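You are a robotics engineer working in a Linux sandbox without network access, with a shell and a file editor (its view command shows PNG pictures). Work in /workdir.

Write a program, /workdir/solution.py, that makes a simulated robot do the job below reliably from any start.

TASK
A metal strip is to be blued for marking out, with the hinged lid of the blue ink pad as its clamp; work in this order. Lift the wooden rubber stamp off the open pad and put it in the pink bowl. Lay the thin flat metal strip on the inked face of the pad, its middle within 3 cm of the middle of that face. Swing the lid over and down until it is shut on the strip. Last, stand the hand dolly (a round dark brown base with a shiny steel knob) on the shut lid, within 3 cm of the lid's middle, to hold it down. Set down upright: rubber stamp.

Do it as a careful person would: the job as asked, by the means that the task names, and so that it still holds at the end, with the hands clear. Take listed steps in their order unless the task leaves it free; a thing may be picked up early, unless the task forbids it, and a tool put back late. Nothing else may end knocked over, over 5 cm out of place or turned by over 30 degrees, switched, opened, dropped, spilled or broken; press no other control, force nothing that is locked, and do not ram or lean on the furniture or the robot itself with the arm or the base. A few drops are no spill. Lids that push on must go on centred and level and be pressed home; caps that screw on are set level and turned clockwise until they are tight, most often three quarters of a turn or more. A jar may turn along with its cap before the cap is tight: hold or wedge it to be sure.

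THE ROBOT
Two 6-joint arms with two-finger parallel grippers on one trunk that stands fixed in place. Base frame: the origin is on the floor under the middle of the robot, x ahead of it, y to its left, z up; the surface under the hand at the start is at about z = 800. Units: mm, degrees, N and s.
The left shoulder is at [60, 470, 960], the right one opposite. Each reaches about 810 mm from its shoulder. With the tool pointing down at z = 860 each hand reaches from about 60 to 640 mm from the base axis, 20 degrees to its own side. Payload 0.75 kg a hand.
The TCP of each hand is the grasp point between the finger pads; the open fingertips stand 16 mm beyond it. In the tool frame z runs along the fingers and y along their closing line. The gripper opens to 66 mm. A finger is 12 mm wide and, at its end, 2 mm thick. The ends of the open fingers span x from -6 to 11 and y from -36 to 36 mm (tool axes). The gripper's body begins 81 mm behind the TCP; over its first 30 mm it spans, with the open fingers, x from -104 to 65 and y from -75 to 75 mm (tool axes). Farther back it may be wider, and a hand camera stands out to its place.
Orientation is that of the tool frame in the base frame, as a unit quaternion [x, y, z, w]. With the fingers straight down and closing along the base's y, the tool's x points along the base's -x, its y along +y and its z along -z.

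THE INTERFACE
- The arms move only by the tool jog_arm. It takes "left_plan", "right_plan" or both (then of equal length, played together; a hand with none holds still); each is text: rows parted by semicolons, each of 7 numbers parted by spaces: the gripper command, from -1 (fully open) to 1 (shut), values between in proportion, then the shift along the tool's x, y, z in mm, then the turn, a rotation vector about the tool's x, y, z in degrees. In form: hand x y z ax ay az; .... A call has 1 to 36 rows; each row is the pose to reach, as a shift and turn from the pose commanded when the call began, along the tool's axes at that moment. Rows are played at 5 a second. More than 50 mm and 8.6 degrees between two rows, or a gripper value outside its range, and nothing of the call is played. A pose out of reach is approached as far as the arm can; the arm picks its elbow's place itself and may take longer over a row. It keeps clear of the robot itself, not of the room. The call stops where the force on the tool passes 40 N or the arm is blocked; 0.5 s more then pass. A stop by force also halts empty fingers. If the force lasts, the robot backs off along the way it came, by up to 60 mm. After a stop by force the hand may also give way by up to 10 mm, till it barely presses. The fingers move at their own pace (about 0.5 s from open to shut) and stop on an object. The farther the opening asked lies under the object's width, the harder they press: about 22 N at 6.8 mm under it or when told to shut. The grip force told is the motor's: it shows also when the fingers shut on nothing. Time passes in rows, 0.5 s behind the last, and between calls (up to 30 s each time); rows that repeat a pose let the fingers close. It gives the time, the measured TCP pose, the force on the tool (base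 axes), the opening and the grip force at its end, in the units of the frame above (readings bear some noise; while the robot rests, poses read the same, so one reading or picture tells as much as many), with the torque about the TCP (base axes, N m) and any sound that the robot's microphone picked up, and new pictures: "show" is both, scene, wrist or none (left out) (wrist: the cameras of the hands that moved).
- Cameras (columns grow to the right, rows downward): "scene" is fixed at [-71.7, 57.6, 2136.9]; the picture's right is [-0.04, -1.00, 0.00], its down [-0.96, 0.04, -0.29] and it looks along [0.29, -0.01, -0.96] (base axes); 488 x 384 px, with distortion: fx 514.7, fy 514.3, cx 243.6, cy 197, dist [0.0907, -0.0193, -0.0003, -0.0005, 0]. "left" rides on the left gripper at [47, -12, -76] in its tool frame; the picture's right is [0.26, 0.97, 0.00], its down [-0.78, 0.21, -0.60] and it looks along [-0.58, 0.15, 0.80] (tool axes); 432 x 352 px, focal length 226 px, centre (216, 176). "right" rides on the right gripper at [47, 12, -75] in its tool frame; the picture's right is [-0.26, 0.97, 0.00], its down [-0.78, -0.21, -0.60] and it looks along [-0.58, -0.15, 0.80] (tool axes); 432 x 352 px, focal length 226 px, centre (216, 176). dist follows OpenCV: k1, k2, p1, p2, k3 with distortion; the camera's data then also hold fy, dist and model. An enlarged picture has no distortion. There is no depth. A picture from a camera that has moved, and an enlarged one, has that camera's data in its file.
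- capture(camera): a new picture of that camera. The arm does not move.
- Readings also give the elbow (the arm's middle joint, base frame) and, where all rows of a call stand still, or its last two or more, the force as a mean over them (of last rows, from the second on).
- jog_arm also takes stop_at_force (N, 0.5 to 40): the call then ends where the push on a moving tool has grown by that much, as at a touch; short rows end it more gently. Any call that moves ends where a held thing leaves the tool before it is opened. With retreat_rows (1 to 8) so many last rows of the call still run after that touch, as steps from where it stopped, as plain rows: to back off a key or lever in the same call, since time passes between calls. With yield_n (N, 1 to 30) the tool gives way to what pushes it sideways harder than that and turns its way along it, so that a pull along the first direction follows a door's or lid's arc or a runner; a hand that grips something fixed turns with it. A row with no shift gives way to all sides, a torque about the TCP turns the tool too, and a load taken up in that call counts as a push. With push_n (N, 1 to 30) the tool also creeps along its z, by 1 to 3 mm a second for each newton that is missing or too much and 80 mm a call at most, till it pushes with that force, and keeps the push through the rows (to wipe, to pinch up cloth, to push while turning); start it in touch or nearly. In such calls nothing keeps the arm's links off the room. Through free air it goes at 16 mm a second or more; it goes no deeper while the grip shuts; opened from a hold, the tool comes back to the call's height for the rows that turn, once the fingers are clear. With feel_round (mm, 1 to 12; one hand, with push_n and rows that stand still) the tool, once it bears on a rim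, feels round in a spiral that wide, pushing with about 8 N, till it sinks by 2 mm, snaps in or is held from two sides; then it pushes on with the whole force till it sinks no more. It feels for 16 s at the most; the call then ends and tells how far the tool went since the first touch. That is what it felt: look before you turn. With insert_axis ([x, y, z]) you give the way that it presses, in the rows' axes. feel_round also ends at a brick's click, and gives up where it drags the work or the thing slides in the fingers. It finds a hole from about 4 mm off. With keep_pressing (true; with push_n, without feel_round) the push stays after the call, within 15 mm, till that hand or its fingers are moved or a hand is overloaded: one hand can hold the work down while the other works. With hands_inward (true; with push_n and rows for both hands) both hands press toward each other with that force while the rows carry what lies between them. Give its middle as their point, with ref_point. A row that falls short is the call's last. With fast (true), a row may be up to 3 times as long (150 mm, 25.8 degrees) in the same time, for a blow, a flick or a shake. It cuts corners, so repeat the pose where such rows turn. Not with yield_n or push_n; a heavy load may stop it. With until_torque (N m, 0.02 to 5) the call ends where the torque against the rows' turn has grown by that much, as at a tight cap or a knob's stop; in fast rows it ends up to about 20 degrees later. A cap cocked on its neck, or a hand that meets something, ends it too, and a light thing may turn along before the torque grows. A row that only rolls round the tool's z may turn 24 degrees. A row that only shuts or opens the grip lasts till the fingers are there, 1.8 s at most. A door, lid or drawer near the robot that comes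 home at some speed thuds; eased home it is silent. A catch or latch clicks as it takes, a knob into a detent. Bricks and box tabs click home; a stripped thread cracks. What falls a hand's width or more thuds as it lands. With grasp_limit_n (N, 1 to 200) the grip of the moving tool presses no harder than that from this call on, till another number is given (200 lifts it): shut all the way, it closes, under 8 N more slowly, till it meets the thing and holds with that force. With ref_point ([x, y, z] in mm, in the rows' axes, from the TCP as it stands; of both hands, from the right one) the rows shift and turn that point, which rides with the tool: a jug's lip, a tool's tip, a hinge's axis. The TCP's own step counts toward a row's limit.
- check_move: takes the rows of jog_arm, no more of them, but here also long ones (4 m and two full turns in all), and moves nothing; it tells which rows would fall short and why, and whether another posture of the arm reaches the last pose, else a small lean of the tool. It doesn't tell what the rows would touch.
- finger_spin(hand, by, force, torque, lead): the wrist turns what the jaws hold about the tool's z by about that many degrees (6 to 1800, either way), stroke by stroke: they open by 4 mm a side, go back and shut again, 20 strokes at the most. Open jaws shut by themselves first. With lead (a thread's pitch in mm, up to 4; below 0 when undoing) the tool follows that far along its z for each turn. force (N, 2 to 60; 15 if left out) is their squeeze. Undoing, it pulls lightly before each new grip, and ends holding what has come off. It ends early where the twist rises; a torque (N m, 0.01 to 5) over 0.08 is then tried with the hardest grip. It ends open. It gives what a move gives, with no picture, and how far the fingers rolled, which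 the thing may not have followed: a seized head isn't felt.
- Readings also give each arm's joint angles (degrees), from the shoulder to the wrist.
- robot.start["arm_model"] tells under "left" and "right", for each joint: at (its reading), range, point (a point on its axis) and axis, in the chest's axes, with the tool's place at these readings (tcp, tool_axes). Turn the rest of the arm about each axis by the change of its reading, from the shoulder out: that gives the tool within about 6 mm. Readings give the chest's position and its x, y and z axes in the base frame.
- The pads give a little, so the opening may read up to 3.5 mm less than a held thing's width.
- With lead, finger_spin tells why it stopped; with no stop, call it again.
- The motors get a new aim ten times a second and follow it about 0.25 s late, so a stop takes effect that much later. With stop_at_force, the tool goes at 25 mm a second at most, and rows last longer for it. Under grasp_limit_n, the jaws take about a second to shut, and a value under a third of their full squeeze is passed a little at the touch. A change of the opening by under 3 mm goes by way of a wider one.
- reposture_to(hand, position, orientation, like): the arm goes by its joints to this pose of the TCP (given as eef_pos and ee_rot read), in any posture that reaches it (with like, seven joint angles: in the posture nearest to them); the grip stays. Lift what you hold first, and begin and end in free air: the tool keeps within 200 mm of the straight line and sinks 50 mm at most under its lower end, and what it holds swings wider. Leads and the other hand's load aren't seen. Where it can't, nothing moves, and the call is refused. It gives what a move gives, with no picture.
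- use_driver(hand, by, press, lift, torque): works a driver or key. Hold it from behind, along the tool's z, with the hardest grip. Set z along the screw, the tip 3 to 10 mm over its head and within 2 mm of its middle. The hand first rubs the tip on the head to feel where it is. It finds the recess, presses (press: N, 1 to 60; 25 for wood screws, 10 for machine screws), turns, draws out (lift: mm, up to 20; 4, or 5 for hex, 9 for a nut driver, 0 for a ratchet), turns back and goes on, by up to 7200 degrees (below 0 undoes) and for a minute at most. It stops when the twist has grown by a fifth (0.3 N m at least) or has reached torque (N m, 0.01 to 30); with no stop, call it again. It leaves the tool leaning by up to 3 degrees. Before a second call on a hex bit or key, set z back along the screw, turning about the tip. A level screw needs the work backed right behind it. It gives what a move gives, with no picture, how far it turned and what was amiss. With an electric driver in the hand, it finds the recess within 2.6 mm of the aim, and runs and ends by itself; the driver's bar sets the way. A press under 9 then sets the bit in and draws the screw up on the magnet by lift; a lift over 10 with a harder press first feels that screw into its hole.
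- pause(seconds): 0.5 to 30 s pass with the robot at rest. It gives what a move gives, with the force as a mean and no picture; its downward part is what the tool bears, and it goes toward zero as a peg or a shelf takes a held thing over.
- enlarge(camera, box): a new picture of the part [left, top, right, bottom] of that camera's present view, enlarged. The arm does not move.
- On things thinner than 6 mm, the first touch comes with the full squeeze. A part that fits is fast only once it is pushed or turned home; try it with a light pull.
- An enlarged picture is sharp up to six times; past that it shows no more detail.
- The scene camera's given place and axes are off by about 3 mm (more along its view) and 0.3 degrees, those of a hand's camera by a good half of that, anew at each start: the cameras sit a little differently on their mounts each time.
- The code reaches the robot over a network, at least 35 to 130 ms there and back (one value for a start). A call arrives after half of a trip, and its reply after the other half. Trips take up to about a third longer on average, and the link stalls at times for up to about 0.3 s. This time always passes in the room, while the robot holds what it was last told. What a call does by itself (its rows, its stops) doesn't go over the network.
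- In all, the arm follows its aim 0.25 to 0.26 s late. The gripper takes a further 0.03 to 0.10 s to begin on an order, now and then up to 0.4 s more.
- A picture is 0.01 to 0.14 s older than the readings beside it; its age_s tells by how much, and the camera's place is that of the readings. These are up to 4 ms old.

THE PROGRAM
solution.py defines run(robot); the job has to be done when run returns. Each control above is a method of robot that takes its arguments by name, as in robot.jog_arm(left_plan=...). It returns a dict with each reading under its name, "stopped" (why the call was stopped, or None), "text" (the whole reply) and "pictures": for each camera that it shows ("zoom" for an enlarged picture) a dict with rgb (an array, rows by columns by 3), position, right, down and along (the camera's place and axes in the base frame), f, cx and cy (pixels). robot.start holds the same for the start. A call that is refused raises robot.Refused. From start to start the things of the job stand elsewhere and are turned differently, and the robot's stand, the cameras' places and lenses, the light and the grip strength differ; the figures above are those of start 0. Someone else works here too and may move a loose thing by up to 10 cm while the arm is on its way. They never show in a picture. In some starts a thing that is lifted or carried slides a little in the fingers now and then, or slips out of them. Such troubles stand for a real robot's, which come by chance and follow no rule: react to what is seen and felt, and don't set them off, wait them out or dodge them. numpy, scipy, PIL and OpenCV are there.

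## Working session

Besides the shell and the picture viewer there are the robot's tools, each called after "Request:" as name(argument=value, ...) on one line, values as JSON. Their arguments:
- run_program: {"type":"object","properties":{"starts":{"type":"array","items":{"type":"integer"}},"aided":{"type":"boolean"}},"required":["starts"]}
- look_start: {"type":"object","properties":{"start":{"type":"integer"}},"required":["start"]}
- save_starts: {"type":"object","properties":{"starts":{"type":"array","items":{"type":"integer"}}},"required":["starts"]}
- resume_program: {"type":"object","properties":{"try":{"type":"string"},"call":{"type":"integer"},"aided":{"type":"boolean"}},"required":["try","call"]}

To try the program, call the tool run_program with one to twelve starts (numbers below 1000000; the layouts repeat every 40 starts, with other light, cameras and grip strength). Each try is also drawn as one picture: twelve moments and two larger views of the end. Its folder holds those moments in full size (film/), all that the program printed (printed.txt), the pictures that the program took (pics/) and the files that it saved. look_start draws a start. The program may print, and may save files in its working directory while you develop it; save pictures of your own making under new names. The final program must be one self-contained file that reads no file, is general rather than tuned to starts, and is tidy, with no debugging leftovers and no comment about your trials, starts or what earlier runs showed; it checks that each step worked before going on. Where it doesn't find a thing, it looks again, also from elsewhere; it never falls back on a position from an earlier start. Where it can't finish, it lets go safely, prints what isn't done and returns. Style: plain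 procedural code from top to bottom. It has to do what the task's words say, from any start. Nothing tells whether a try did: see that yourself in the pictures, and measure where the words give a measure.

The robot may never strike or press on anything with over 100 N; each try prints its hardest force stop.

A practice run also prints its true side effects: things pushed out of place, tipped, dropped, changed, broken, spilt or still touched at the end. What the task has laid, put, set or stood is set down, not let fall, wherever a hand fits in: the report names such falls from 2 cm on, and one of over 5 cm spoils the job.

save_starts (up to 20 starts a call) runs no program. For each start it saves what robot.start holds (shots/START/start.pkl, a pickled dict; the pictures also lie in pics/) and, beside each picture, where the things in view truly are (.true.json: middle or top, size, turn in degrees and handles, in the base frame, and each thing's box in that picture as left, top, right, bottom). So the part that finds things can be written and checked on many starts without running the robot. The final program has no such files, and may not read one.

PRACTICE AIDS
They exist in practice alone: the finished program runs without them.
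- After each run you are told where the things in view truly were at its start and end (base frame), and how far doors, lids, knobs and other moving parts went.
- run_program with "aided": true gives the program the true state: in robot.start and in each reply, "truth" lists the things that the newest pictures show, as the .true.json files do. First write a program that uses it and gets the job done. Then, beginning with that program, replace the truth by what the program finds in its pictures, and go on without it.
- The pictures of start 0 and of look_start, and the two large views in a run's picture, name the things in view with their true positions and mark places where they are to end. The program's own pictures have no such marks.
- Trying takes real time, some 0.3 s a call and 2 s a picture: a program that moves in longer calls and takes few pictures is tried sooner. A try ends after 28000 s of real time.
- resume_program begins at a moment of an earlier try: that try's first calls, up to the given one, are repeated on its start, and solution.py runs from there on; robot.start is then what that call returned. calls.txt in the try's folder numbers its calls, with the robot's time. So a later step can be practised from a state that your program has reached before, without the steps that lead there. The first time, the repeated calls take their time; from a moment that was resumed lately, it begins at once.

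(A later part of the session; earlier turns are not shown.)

```bash
cd /workdir && wc -l src/*.py && cat src/0_note.py && cat src/1_vision.py
```

```text
    2 src/0_note.py
  406 src/1_vision.py
  263 src/2_motion.py
  446 src/3_job.py
 1117 total
def note(*a):
    print(*[np.round(v, 1) if isinstance(v, (np.ndarray, np.floating)) else round(v, 2) if isinstance(v, float) else v for v in a])
"""Blue a metal strip in the ink pad: stamp into the bowl, strip onto the pad, lid shut, dolly on top.

The scene camera finds the things and maps the table's grain. The hand cameras are located on
that map, which tells where the soft arms truly are. Units are mm, degrees and N, in the base frame.
"""
import cv2
import numpy as np
from scipy.optimize import least_squares
from scipy.spatial import ConvexHull
from scipy.spatial.transform import Rotation

TABLE = 800.0
UP = np.array([0.0, 0.0, 1.0])
MAP_CORNER, MAP_SIZE = (120, -480), (760, 1000)


# ---------------------------------------------------------------- shapes

def turn(vector):
    """Rotation matrix of a rotation vector in degrees."""
    return Rotation.from_rotvec(np.asarray(vector, float), degrees=True).as_matrix()


def turn_of(matrix):
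    return Rotation.from_matrix(matrix).as_rotvec(degrees=True)


def unit(vector):
    return vector / (np.linalg.norm(vector) + 1e-9)


def swing_to(start, end):
    """The shortest turn from one direction to another, as a rotation vector."""
    return unit(np.cross(start, end)) * np.degrees(np.arccos(np.clip(unit(start) @ unit(end), -1, 1)))


def tilt_of(thing):
    return np.linalg.norm(swing_to(thing["R"][:, 2], UP))


def heading(vector):
    return np.degrees(np.arctan2(vector[1], vector[0]))


def flat_distance(a, b):
    return float(np.hypot(a[0] - b[0], a[1] - b[1]))


def box(xs, ys, zs):
    return np.array([[x, y, z] for x in xs for y in ys for z in zs], float)


def slab(xs, ys, zs):
    """A box with points all over its top and bottom, so that it keeps its shape when a part is cut off."""
    return box(np.linspace(*xs, 7), np.linspace(*ys, 9), zs)


def turned(*profile):
    """Points of a convex body of revolution, from (radius, height) pairs."""
    a = np.radians(np.arange(0, 360, 15))
    return np.vstack([np.c_[r * np.cos(a), r * np.sin(a), np.full(len(a), z)] for r, z in profile])


# Each thing is a list of convex parts (colour, points), with its origin in the middle of its foot.
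SHAPES = {
    "stamp": [("orange", box((-14.5, 14.5), (-30.5, 30.5), (4, 21))),
              ("orange", turned((9, 21), (6.5, 38))),
              ("orange", turned((6.5, 38), (8, 49))),
              ("orange", turned((8, 49), (12.5, 57), (14, 63), (12.5, 70), (7.5, 75), (0, 76.5)))],
    "dolly": [("brown", turned((30, 0), (30, 14), (26, 18))),
              ("brown", turned((13, 18), (13, 38))),
              ("steel", turned((13, 38), (18, 46), (18, 53), (12, 61), (0, 63)))],
    "strip": [("steel", box((-8, 8), (-25, 25), (0, 3)))],
    "bowl": [("pink", turned((48, 0), (83, 56)))],
    "pad": [("blue", slab((-33.5, 33.5), (-52.5, 52.5), (11, 13))),
            ("dark", slab((-36, 36), (-55, 55), (0, 11)))],
}
GRIP_POINT = {"stamp": UP * 62, "dolly": UP * 49, "strip": UP * 0, "bowl": UP * 0, "pad": UP * 0}
HIDDEN_BY = {"stamp": ("black", "pink"), "dolly": ("black",), "strip": ("black", "blue", "brown"),
             "bowl": ("black", "orange", "blue"), "pad": ("orange", "steel", "black", "brown")}
HINGE = np.array([37.0, 0.0, 11.0])
LID_LENGTH, LID_THICK, TAB_LENGTH = 73.0, 8.0, 6.0
LID = [slab((-LID_LENGTH, -1), (-55, 55), (0, LID_THICK)),
       box((-LID_LENGTH - TAB_LENGTH, -LID_LENGTH), (-14, 14), (LID_THICK - 3, LID_THICK))]


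def make_thing(kind, place, axes=np.eye(3), lid=0.0):
    return {"kind": kind, "p": np.array(place, float), "R": axes, "lid": lid}


def on_lid(pad, points, angle=None):
    """Base coordinates of points given from the hinge, in the axes of the shut lid."""
    swing = turn([0, pad["lid"] if angle is None else angle, 0])
    return pad["p"] + (HINGE + np.asarray(points, float) @ swing.T) @ pad["R"].T


def parts_of(thing):
    parts = [(colour, thing["p"] + points @ thing["R"].T) for colour, points in SHAPES[thing["kind"]]]
    if thing["kind"] == "pad":
        parts += [("dark", on_lid(thing, points)) for points in LID]
    return parts


# ---------------------------------------------------------------- pictures

# Mean and spread of (log brightness, log red/green, log blue/green), relative to the table's wood.
COLOURS = {
    "wood": ((-0.10, 0.00, 0.00), (0.45, 0.035, 0.04)),
    "blue": ((-1.05, -0.35, 0.80), (0.45, 0.12, 0.22)),
    "brown": ((-1.10, 0.15, 0.06), (0.35, 0.07, 0.08)),
    "orange": ((-0.20, 0.10, -0.16), (0.40, 0.05, 0.06)),
    "pink": ((0.25, 0.04, 0.22), (0.30, 0.07, 0.045)),
    "steel": ((0.20, -0.15, 0.20), (0.45, 0.04, 0.06)),
    "black": ((-1.45, -0.14, 0.20), (0.35, 0.09, 0.12)),
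}


def make_view(picture, tint=None):
    """A picture's camera, its colours relative to the wood, and each pixel's colour class."""
    logs = np.log(cv2.GaussianBlur(picture["rgb"].astype(np.float32), (0, 0), 0.7) + 6)
    tone = np.dstack([logs[..., 1], logs[..., 0] - logs[..., 1], logs[..., 2] - logs[..., 1]])
    woody = (tone[..., 0] > 4.1) & (tone[..., 1] > 0.08) & (tone[..., 1] < 0.45) & (tone[..., 2] < -0.13)
    if tint is not None:
        woody &= np.linalg.norm(tone[..., 1:] - tint, axis=-1) < 0.08
    if woody.sum() > 300:
        wood = np.median(tone[woody], axis=0)
    else:
        wood = np.r_[4.9, (0.2, -0.29) if tint is None else tint]
    tone = (tone - wood).astype(np.float32)
    odds = {name: (1 + (((tone - np.float32(mean)) / np.float32(spread)) ** 2).sum(-1) / 8) ** -5.5
            for name, (mean, spread) in COLOURS.items()}
    total = sum(odds.values()) + 1e-7
    odds["dark"] = odds["blue"] + odds["black"] + odds["brown"]
    axes = np.array([picture["right"], picture["down"], picture["along"]], float).T
    return {"p": np.array(picture["position"], float), "R": Rotation.from_matrix(axes).as_matrix(),
            "f": np.array([picture["f"], picture.get("fy", picture["f"])]),
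            "centre": np.array([picture["cx"], picture["cy"]]) - 0.5, "dist": picture.get("dist"),
            "rgb": picture["rgb"], "tone": tone, "tint": wood[1:], "fingers": [],
            "is": {name: value / total for name, value in odds.items()}}


def project(view, points):
    """Pixels of base points; those behind the camera land far outside the picture."""
    local = (points - view["p"]) @ view["R"]
    xy = np.where(local[..., 2:] > 5, local[..., :2] / np.maximum(local[..., 2:], 5), 20.0)
    if view["dist"] is not None:
        k1, k2, p1, p2, k3 = view["dist"]
        x, y = xy[..., 0], xy[..., 1]
        r2 = np.minimum(x * x + y * y, 1.0)
        tangential = np.stack([2 * p1 * x * y + p2 * (r2 + 2 * x * x), p1 * (r2 + 2 * y * y) + 2 * p2 * x * y], -1)
        xy = xy * (1 + r2 * (k1 + r2 * (k2 + r2 * k3)))[..., None] + tangential
    return xy * view["f"] + view["centre"]


def sample(image, pixels):
    return cv2.remap(image, pixels.astype(np.float32), None, cv2.INTER_LINEAR)


def in_picture(view, pixels, margin=0):
    size = np.array(view["rgb"].shape[1::-1])
    return ((pixels >= margin) & (pixels <= size - 1 - margin)).all(-1)


def in_sight(view, points):
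    """Which points lie in the picture and are not behind the fingers."""
    rays = (points - view["p"]) @ view["R"]
    seen = in_picture(view, project(view, points), 3)
    for planes in view["fingers"]:
        slope = rays @ planes[:, :3].T + 1e-9
        cut = -planes[:, 3] / slope
        seen &= np.where(slope < 0, cut, 0).max(1) > np.where(slope > 0, cut, 1).min(1).clip(None, 1)
    return seen


def level_grid(corner, size, step, height):
    x, y = np.meshgrid(corner[0] + np.arange(0, size[0], step), corner[1] + np.arange(0, size[1], step))
    return np.dstack([x, y, np.full(x.shape, float(height))])


# ---------------------------------------------------------------- finding things

def outline(view, thing):
    """Points along the thing's outline: base points, outward normals in the picture, and part numbers."""
    hulls = []
    for number, (colour, points) in enumerate(parts_of(thing)):
        depth = np.linalg.norm(points.mean(0) - view["p"])
        points = points[in_picture(view, project(view, points), -600)]
        if len(points) > 3:
            pixels = project(view, points)
            order = cv2.convexHull(pixels.astype(np.float32), returnPoints=False).ravel()
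            sides = np.roll(pixels[order], -1, 0) - pixels[order]
            lengths = np.linalg.norm(sides, axis=1) + 1e-9
            hulls.append({"number": number, "colour": colour, "depth": depth, "corners": points[order],
                          "pixels": pixels[order], "lengths": lengths,
                          "normals": np.c_[sides[:, 1], -sides[:, 0]] / lengths[:, None]})
    spacing = np.clip(sum(hull["lengths"].sum() for hull in hulls) / 200, 1.5, 6)
    result = [(np.zeros((0, 3)), np.zeros((0, 2)), np.zeros(0, int))]
    for hull in hulls:
        ends = np.cumsum(hull["lengths"])
        along = np.arange(spacing / 2, ends[-1], spacing)
        side = np.searchsorted(ends, along)
        share = ((ends[side] - along) / hull["lengths"][side])[:, None]
        points = hull["corners"][side] * share + np.roll(hull["corners"], -1, 0)[side] * (1 - share)
        seen = np.ones(len(points), bool)
        beyond = project(view, points) + hull["normals"][side]
        for other in hulls:
            if other is not hull and (other["colour"] == hull["colour"] or other["depth"] < hull["depth"]):
                seen &= ((beyond[:, None] - other["pixels"]) * other["normals"]).sum(-1).max(1) > 0
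        result.append((points[seen], hull["normals"][side][seen], np.full(seen.sum(), hull["number"])))
    return [np.concatenate(column) for column in zip(*result)]


def edges_near(view, thing, reach):
    """For each outline point in the picture, the best edge within reach (pixels) of it."""
    points, normals, part = outline(view, thing)
    pixels = project(view, points)
    keep = in_sight(view, points)
    if keep.sum() < 8:
        return None
    points, normals, part, pixels = points[keep], normals[keep], part[keep], pixels[keep]
    steps = np.arange(-reach - 3, reach + 3.25, 0.5)
    lines = pixels[:, None] + steps[:, None] * normals[:, None]
    tone = sample(view["tone"], lines) / np.float32([0.35, 0.1, 0.1])
    own = np.zeros(lines.shape[:2], np.float32)
    for i, (colour, _) in enumerate(parts_of(thing)):
        if (part == i).any():
            own[part == i] = sample(view["is"][colour], lines[part == i])
    change = np.linalg.norm(tone[:, 8:-4] - tone[:, 4:-8], axis=-1)
    inner = (own[:, :-12] + own[:, 2:-10]) / 2
    outer = (own[:, 12:] + own[:, 10:-2]) / 2
    strength = change / (change + 0.7) * np.sqrt(inner * (1 - outer))
    offsets = steps[6:-6]
    best = np.argmax(strength * (change + 0.1) ** 0.5 * np.exp(-0.5 * (offsets / (reach + 1)) ** 2), axis=1)
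    hidden = sum(sample(view["is"][colour], lines[:, :1])[:, 0] for colour in HIDDEN_BY[thing["kind"]])
    return {"points": points, "normals": normals, "part": part, "offset": offsets[best],
            "strength": strength[np.arange(len(best)), best], "hidden": hidden, "framed": keep.sum() / min(len(keep), 200),
            "around": lines[:, -1:]}


def silhouette(view, thing):
    mask = np.zeros(view["rgb"].shape[:2], np.uint8)
    for _, points in parts_of(thing):
        cv2.fillConvexPoly(mask, cv2.convexHull(project(view, points).round().astype(np.int32)), 1)
    return mask > 0


def match_of(view, thing):
    """How well the picture bears out the thing's pose, from 0 to 1."""
    edges = edges_near(view, thing, 1)
    if edges is None:
        return 0.0
    on_edge = np.minimum(edges["strength"] / 0.5, 1)
    counts = 1 - edges["hidden"] * (1 - on_edge)
    shown = min(1.0, counts.mean() * edges["framed"])
    match = on_edge.sum() / (counts.sum() + 1e-6) * (0.75 + 0.25 * shown) * min(1.0, shown / (0.25 if view["fingers"] else 0.5))
    if thing["kind"] == "strip":
        beside = sum(sample(view["is"][colour], edges["around"]) for colour in ("wood", "blue", "pink", "brown"))
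        match *= min(1.0, beside.mean() / 0.7)
    if thing["kind"] == "pad" and not view["fingers"]:
        blue = view["is"]["blue"] > 0.6
        covered = cv2.dilate(silhouette(view, thing).astype(np.uint8), np.ones((3, 3))) > 0
        near = silhouette(view, make_thing("pad", thing["p"], thing["R"] * [3, 2, 1]))
        match *= min(1.0, (blue & covered).sum() / (covered.sum() + 1) / 0.3)
        match *= ((blue & covered).sum() / ((blue & (near | covered)).sum() + 1)) ** 2
    return float(match)


def fit(view, thing, slack, reaches=(8, 5, 3, 2, 2)):
    """Move the thing's outline onto the picture's edges, and rate the match.

    slack tells how far x, y, z, the turns about them and the lid's angle may be off.
    """
    slack = np.maximum(np.array(slack, float), 1e-3)
    thing, moved = dict(thing), np.zeros(7)
    for reach in reaches:
        edges = edges_near(view, thing, reach)
        if edges is None:
            break
        points, offsets = edges["points"], edges["offset"]
        pivot = thing["R"] @ GRIP_POINT[thing["kind"]]
        swing = np.cross(thing["R"][:, 1], np.radians(points - on_lid(thing, [0, 0, 0])))
        motions = np.array([*np.broadcast_to(np.eye(3)[:, None], (3, *points.shape)),
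                            *[np.cross(axis, np.radians(points - thing["p"] - pivot)) for axis in np.eye(3)],
                            swing * (edges["part"] > 1)[:, None]])
        slopes = ((project(view, points + motions) - project(view, points)) * edges["normals"]).sum(-1).T
        step = np.zeros(7)
        for _ in range(4):
            weight = edges["strength"] ** 2 / (1 + ((offsets - slopes @ step) / (0.35 * reach)) ** 2) / reach
            step = np.linalg.solve(slopes.T @ (slopes * weight[:, None]) + np.diag(slack ** -2.0),
                                   slopes.T @ (weight * offsets) - moved / slack ** 2)
        moved += step
        thing["p"] = thing["p"] + step[:3] + pivot - turn(step[3:6]) @ pivot
        thing["R"] = turn(step[3:6]) @ thing["R"]
        thing["lid"] = float(np.clip(thing["lid"] + step[6], 0, 170))
    return dict(thing, match=match_of(view, thing))


def spots(view, colour, height, radius, count):
    """The places on the table where a patch of this colour and size stands out most."""
    grid = level_grid(MAP_CORNER, MAP_SIZE, 3, height)
    shown = sample(view["is"][colour], project(view, grid))
    response = cv2.GaussianBlur(shown, (0, 0), radius / 6) - cv2.GaussianBlur(shown, (0, 0), radius / 2)
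    peaks = np.argwhere((response >= cv2.dilate(response, np.ones((9, 9)))) & (response > 0.04))
    peaks = sorted(map(tuple, peaks), key=lambda peak: -response[peak])
    return [grid[peak][:2] for peak in peaks[:count]]


def guesses(view, kind, foot):
    """Poses in which a thing of this kind, standing at height foot, might be in the view."""
    if kind == "bowl":
        return [make_thing(kind, [*xy, foot]) for xy in spots(view, "pink", foot + 50, 90, 3)]
    if kind == "dolly":
        return [make_thing(kind, [*xy, foot]) for xy in
                spots(view, "brown", foot + 15, 40, 4) + spots(view, "steel", foot + 52, 18, 8)]
    if kind == "strip":
        return [make_thing(kind, [*xy, foot], turn(UP * yaw))
                for xy in spots(view, "steel", foot + 3, 16, 14) for yaw in range(0, 180, 30)]
    if kind == "stamp":
        return [make_thing(kind, [*xy, foot], turn(UP * yaw))
                for xy in spots(view, "orange", foot + 30, 28, 3) for yaw in range(0, 180, 30)]
    return [make_thing(kind, np.r_[xy, foot] - turn(UP * yaw)[:, 0] * back, turn(UP * yaw), lid)
            for xy in spots(view, "blue", foot + 25, 80, 1) for yaw in range(0, 360, 20)
            for lid, back in ((0, 0), (60, 0), (120, 15), (120, 30))]


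def slack_of(kind, shift):
    """How a thing that rests on a level surface is free to differ from a guess."""
    return [shift, shift, 0, 0, 0, 0 if kind in ("bowl", "dolly") else 25, 30 if kind == "pad" else 0]


def search(view, kind, foot):
    """The best match for a thing of this kind anywhere in the view, or None."""
    found = [fit(view, guess, slack_of(kind, 30), (10, 6, 3)) for guess in guesses(view, kind, foot)]
    found = sorted(found, key=lambda thing: -thing["match"])[:4]
    found = [fit(view, thing, slack_of(kind, 10), (3, 2, 2)) for thing in found]
    return max(found, key=lambda thing: thing["match"], default=None)


# ---------------------------------------------------------------- locating a hand camera

MAP_GRID = level_grid(MAP_CORNER, MAP_SIZE, 1, TABLE)


def grain_seen(view):
    """The table's grain as the view shows it, on the map's grid, and where that is valid."""
    bare = (view["is"]["wood"] > 0.3).astype(np.uint8)
    bare = cv2.erode(cv2.morphologyEx(bare, cv2.MORPH_CLOSE, np.ones((7, 7))), np.ones((7, 7)))
    pixels = project(view, MAP_GRID)
    rays = MAP_GRID - view["p"]
    sharp = (rays ** 2).sum(-1) / np.abs(rays[..., 2]) < 3.3 * view["f"][0]
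    valid = (sample(bare.astype(np.float32), pixels) > 0.99) & sharp
    level = np.log(sample(view["rgb"].astype(np.float32).sum(-1), pixels) + 10)
    weight = valid.astype(np.float32)
    fine, coarse = (cv2.GaussianBlur(level * weight, (0, 0), width) / (cv2.GaussianBlur(weight, (0, 0), width) + 1e-3)
                    for width in (1, 4))
    return np.clip(fine - coarse, -0.12, 0.12) * weight, valid


def match_patches(grain_map, view, reach):
    """Table points as the view places them, where the map has them, and how sure each axis is."""
    grain, valid = grain_seen(view)
    half, seen, mapped, sure = 18, [], [], []
    usable = (cv2.blur(np.float32(valid), (37, 37)) > 0.65) & (cv2.blur(np.float32(grain_map != 0), (37, 37)) > 0.5)
    edge = half + reach
    for y, x in np.argwhere(usable[edge:-edge:12, edge:-edge:12]) * 12 + edge:
        score = cv2.matchTemplate(grain_map[y - edge:y + edge + 1, x - edge:x + edge + 1],
                                  grain[y - half:y + half + 1, x - half:x + half + 1], cv2.TM_CCORR_NORMED)
        _, top, _, (i, j) = cv2.minMaxLoc(score)
        if top > 0.4 and 0 < min(i, j) and max(i, j) < 2 * reach:
            before = np.array([score[j, i - 1], score[j - 1, i]])
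            after = np.array([score[j, i + 1], score[j + 1, i]])
            bend = 2 * top - before - after + 1e-6
            seen.append(MAP_GRID[y, x])
            mapped.append(MAP_GRID[y, x, :2] + [i - reach, j - reach] + (after - before) / (2 * bend))
            sure.append(np.minimum(np.sqrt(bend / 0.1), 1))
    return np.array(seen), np.array(mapped), np.array(sure)


def softened(misses, scale):
    """Misses reshaped so that those far over the scale count little in a sum of squares."""
    return np.sign(misses) * scale * np.sqrt(np.log1p((misses / scale) ** 2))


def locate_camera(grain_map, view):
    """The view with its camera moved to where its grain fits the map, or None."""
    moved = np.zeros(6)
    located = view
    for reach, scales in ((28, (10, 4, 2)), (8, (1.5, 0.5)), (4, (1.0, 0.5))):
        seen, mapped, sure = match_patches(grain_map, located, reach)
        if len(seen) < 15:
            return None
        rays = (seen - located["p"]) @ located["R"]

        def misses(change):
            place, way = view["p"] + change[:3], rays @ (turn(change[3:]) @ view["R"]).T
            return ((place + way * (TABLE - place[2]) / way[:, 2:])[:, :2] - mapped) * sure

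        for scale in scales:
            prior = 1 / np.array([6, 6, 6, 2, 2, 2])
            moved = least_squares(lambda change: np.r_[softened(misses(change).ravel(), scale), change * prior],
                                  moved).x
        located = dict(view, p=view["p"] + moved[:3], R=turn(moved[3:]) @ view["R"])
        agree = np.linalg.norm(misses(moved), axis=1) < 0.7
    trusted = agree.sum() >= 25 and agree.mean() > 0.6
    plausible = np.linalg.norm(moved[:3]) < 30 and np.linalg.norm(moved[3:]) < 9
    return dict(located, support=int(agree.sum())) if trusted and plausible else None
```

```bash
cd /workdir && cat src/2_motion.py
```

```text
# ---------------------------------------------------------------- moving the arms

HANDS = ("left", "right")
JOINTS = [0, 1, 3, 4, 5, 6]
OPEN, TIP, FLANK = 66.0, 16.0, 0.25
TIP_CORNER = np.array([6.5, 0.0, TIP])


def make_rig(robot):
    """Everything that is known about the robot and the table."""
    rig = {"robot": robot, "now": robot.start, "things": {}, "tint": {},
           "map": np.zeros(MAP_GRID.shape[:2], np.float32)}
    for hand in HANDS:
        model = robot.start["arm_model"][hand]
        points = np.array(model["point"])[JOINTS] + robot.start["chest position"]
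        axes = np.array(model["axis"])[JOINTS]
        tcp = np.array(model["tcp"]) + robot.start["chest position"]
        rig[hand] = {"at": np.array(model["at"])[JOINTS], "range": np.array(model["range"])[JOINTS],
                     "points": points, "axes": axes / np.linalg.norm(axes, axis=1)[:, None], "tcp": tcp,
                     "tool": Rotation.from_matrix(np.array(model["tool_axes"]).T).as_matrix(),
                     "links": np.linalg.norm(np.diff([points[1], points[2], points[4], tcp], axis=0), axis=1),
                     "shoulder": points[1], "way": np.zeros(6), "opening": OPEN,
                     "shift": np.zeros(3), "twist": np.eye(3)}
    return rig


def forward(arm, angles):
    """The tool's place, axes and Jacobian (per degree) at these joint angles."""
    R, t, axes, points = np.eye(3), np.zeros(3), [], []
    for axis, point, change in zip(arm["axes"], arm["points"], np.radians(angles - arm["at"])):
        axes.append(R @ axis)
        points.append(R @ point + t)
        joint = cv2.Rodrigues(axis * change)[0]
        t, R = t + R @ (point - joint @ point), R @ joint
    p = R @ arm["tcp"] + t
    return p, R @ arm["tool"], np.c_[np.radians(np.cross(axes, p - np.array(points))), axes].T


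def inverse(arm, p, R, angles):
    """The joint angles near the given ones that put the tool at this pose."""
    scale = np.array([1, 1, 1, 3, 3, 3])
    for _ in range(25):
        place, axes, jacobian = forward(arm, angles)
        miss, jacobian = np.r_[p - place, turn_of(R @ axes.T)] * scale, jacobian * scale[:, None]
        step = np.linalg.solve(jacobian.T @ jacobian + 0.02 * np.eye(6), jacobian.T @ miss)
        angles = angles + step / max(1.0, np.abs(step).max() / 15)
        if np.abs(step).max() < 0.01:
            break
    return angles


def posture(arm, p, R):
    """The upper arm's slope, the bends of elbow and wrist and the rolls of forearm and hand at this pose."""
    upper, fore, hand = arm["links"]
    reach = p - R[:, 2] * hand - arm["shoulder"]
    length = np.linalg.norm(reach)
    elbow = np.arccos(np.clip((length ** 2 - upper ** 2 - fore ** 2) / (2 * upper * fore), -1, 1))
    droop = np.arcsin(reach[2] / length) - np.arctan2(upper * np.sin(elbow), fore + upper * np.cos(elbow))
    x, y, z = R.T @ turn(UP * heading(reach)) @ turn([0, -np.degrees(droop), 0])
    return np.degrees([droop + elbow, elbow, np.arccos(np.clip(z[0], -1, 1)),
                       np.arctan2(z[1], -z[2]), np.arctan2(y[0], -x[0])])


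def friction_lag(arm, angles, way):
    """How far each joint rests from its command after it has moved this way (+1, -1 or 0)."""
    p, R, _ = forward(arm, angles)
    lever = flat_distance(p - R[:, 2] * arm["links"][2], arm["shoulder"])
    rising = np.array([-0.12, -0.65, -0.4, -0.25, -0.3, -0.2])
    falling = np.array([0.12, max(0.6, 0.0045 * lever - 0.4), 0.6, 0.25, 0.35, 0.2])
    return (rising + falling) / 2 + way * (rising - falling) / 2


def read_pose(rig, hand):
    return np.array(rig["now"][hand + "_eef_pos"]), Rotation.from_quat(rig["now"][hand + "_ee_rot"]).as_matrix()


def tool_pose(rig, hand):
    """Where the tool truly is: its reading, corrected by what its camera last showed."""
    p, R = read_pose(rig, hand)
    return p + rig[hand]["shift"], rig[hand]["twist"] @ R


def between(a, b, step, degrees=5.0):
    """Evenly spaced poses after a, up to b."""
    swing = turn_of(b[1] @ a[1].T)
    count = int(np.ceil(max(np.linalg.norm(b[0] - a[0]) / step, np.linalg.norm(swing) / degrees, 1e-6)))
    return [(a[0] + (b[0] - a[0]) * k / count, turn(swing * k / count) @ a[1]) for k in range(1, count + 1)]


def jog(rig, hand, rows):
    """Play rows of (opening, shift, turn). True if nothing stopped them."""
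    plan = ";".join(" ".join(f"{value:.3f}" for value in (1 - 2 * opening / OPEN, *shift, *swing))
                    for opening, shift, swing in rows)
    rig["now"] = rig["robot"].jog_arm(**{hand + "_plan": plan})
    rig[hand]["opening"] = rows[-1][0]
    return rig["now"]["stopped"] is None


def move(rig, hand, poses, step=25.0):
    """Take the tool through these poses, step mm a row, leading each joint by its friction lag."""
    arm = rig[hand]
    path = [tool_pose(rig, hand)]
    for pose in poses:
        path += between(path[-1], pose, step)
    path = [(p - arm["shift"], arm["twist"].T @ R) for p, R in path[1:]]
    while path:
        angles = inverse(arm, *read_pose(rig, hand), np.array(rig["now"][hand + "_joint angles"])[JOINTS])
        aims = [forward(arm, angles - friction_lag(arm, angles, arm["way"]))[:2]]
        rested = angles
        while path and len(aims) < 31:
            angles = inverse(arm, *path.pop(0), angles)
            going = np.abs(angles - rested) > 0.12
            arm["way"] = np.where(going, np.sign(angles - rested), arm["way"])
            rested = np.where(going, angles, rested)
            aims += between(aims[-1], forward(arm, angles - friction_lag(arm, angles, arm["way"]))[:2], 48, 8)
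        p0, R0 = aims[0]
        if not jog(rig, hand, [(arm["opening"], R0.T @ (p - p0), turn_of(R0.T @ R)) for p, R in aims[1:37]]):
            return False
    return True


def settle(rig, hand, pose, within=2.0, step=25.0, via=()):
    """Move to a pose and correct until the tool rests there. True if it got there unhindered."""
    for poses in ([*via, pose], [pose], [pose], [pose], [pose]):
        if not move(rig, hand, poses, step):
            return False
        p, R = tool_pose(rig, hand)
        miss = np.linalg.norm(p - pose[0])
        if miss < within and np.linalg.norm(turn_of(R @ pose[1].T)) < within:
            break
    return miss < 3 * within + 4


def set_fingers(rig, hand, opening, rows=1):
    """Open or shut the fingers over so many rows; returns the opening that they reach."""
    openings = np.linspace(min(rig["now"][hand + "_width"], OPEN), opening, rows + 1)[1:]
    jog(rig, hand, [(value, np.zeros(3), np.zeros(3)) for value in (*openings, opening)])
    return rig["now"][hand + "_width"]


def touch_down(rig, hand, limit):
    """Lower the tool in small steps until it stalls on something; the soft joints keep that gentle."""
    top, shortfall = tool_pose(rig, hand)[0][2], 0.0
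    while top - tool_pose(rig, hand)[0][2] < limit:
        p, R = tool_pose(rig, hand)
        if not move(rig, hand, [(p - UP * 2.5, R)]):
            return True
        shortfall = max(0.0, shortfall + 2.5 - (p[2] - tool_pose(rig, hand)[0][2]))
        if shortfall > 4.5:
            return True
    return False


def tool_axes(azimuth, lean, roll=0.0):
    """Fingers down, leaning forward toward the azimuth, then rolled about their own axis."""
    return turn(UP * azimuth) @ turn([0, 180 - lean, 0]) @ turn(UP * roll)


def stand_off(pose, distance):
    """A pose back along the fingers and above the given one."""
    return pose[0] + unit(UP - pose[1][:, 2]) * distance, pose[1]


def raised(pose, height):
    return pose[0] + UP * height, pose[1]


def azimuth_to(rig, hand, place):
    return heading(place - rig[hand]["shoulder"])


def park(rig, hand):
    """Raise the hand and take it to its own side, out of the scene camera's sight lines."""
    p, R = tool_pose(rig, hand)
    home = (rig[hand]["shoulder"] + [190, 0, 80], tool_axes(0, 0))
    if np.linalg.norm(p - home[0]) > 40:
        inward = unit((rig[hand]["shoulder"] - p) * [1, 1, 0])
        move(rig, hand, [(p + (UP + inward * 0.3) * max(0.0, TABLE + 160 - p[2]), R), home], 35)


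# ---------------------------------------------------------------- keeping clear of things

def finger_points(opening, step=6):
    """Points on the fingers, which widen from their tips like pyramids, in tool axes."""
    points = []
    for back in np.r_[0:36:step, 36:90:2 * step]:
        half = min(4 + FLANK * back, 21)
        ys = max(opening, 0.2) / 2 + np.linspace(0.08 * back, min(2 + 0.43 * back, 27), 3)
        points.append(box(np.linspace(2.5 - half, 2.5 + half, 5), np.r_[ys, -ys], [TIP - back]))
    return np.vstack(points)


def gripper_points(opening):
    """Points on the fingers, their rail and the two cameras, in tool axes."""
    return np.vstack([finger_points(opening),
                      box((-24, 0, 24), np.linspace(-76, 76, 11), (-73, -98)),
                      box((38, 50, 62), (-26, -9, 9, 26), (-72, -85, -98)),
                      box((-120, -100, -80, -60), (-26, 0, 26), (-88, -130))])


def planes_of(points):
    return np.unique(ConvexHull(points).equations.round(4), axis=0)


def obstacles(rig, without=()):
    """The known things as convex bodies, each given by the planes of its faces."""
    bodies = []
    for kind, thing in rig["things"].items():
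        if kind in without:
            continue
        if kind == "bowl":
            wall = np.array([[44, 0, 0], [49, 0, 0], [80, 0, 56], [86, 0, 56]], float)
            bodies += [thing["p"] + np.vstack([wall @ turn(UP * a).T, wall @ turn(UP * (a + 30)).T])
                       for a in range(0, 360, 30)]
        elif kind == "pad":
            bodies += [points for _, points in parts_of(thing)[:2 if "lid" in without else 4]]
        else:
            bodies += [points for _, points in parts_of(thing)]
    return [(body.mean(0), np.linalg.norm(body - body.mean(0), axis=1).max(),
             planes_of(body)) for body in bodies]


def clearance(bodies, points, pose):
    """The gap between points that ride with the tool and the nearest body, 30 mm at most."""
    placed = pose[0] + points @ pose[1].T
    gap = 30.0
    for middle, radius, planes in bodies:
        near = placed[np.linalg.norm(placed - middle, axis=1) < radius + gap]
        if len(near):
            gap = min(gap, (near @ planes[:, :3].T + planes[:, 3]).max(1).min())
    return gap


def strain(arm, poses):
    """Zero for poses that the arm takes with ease, more near its limits, infinite beyond them."""
    slope, elbow, wrist, forearm_roll, hand_roll = np.array([posture(arm, *pose) for pose in poses]).T
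    if (slope.min() < 11 or elbow.min() < 17 or elbow.max() > 150 or wrist.min() < 10 or wrist.max() > 120
            or np.abs(forearm_roll).max() > 110 or np.abs(hand_roll).max() > 160):
        return np.inf
    return 1.5 * max(0.0, 36 - elbow.min()) + max(0.0, 22 - wrist.min())


def crowding(gap):
    return np.inf if gap < 2 else 4 * max(0.0, 14 - gap)


def cheapest(plans):
    return min((plan for plan in plans if plan and np.isfinite(plan["cost"])), key=lambda plan: plan["cost"],
               default=None)


def clear_path(bodies, points, start, end):
    """Poses from start to end in which the points pass as low as is safe over the bodies."""
    path = [start] + between(start, end, 15)
    heights = []
    for p, R in path:
        rise = 0.0
        while clearance(bodies, points, (p + UP * rise, R)) < 14 and rise < 150:
            rise += 4
        heights.append(p[2] + rise)
    return [(np.r_[p[:2], max(heights[max(0, i - 1):i + 2])], R) for i, (p, R) in enumerate(path)]
```

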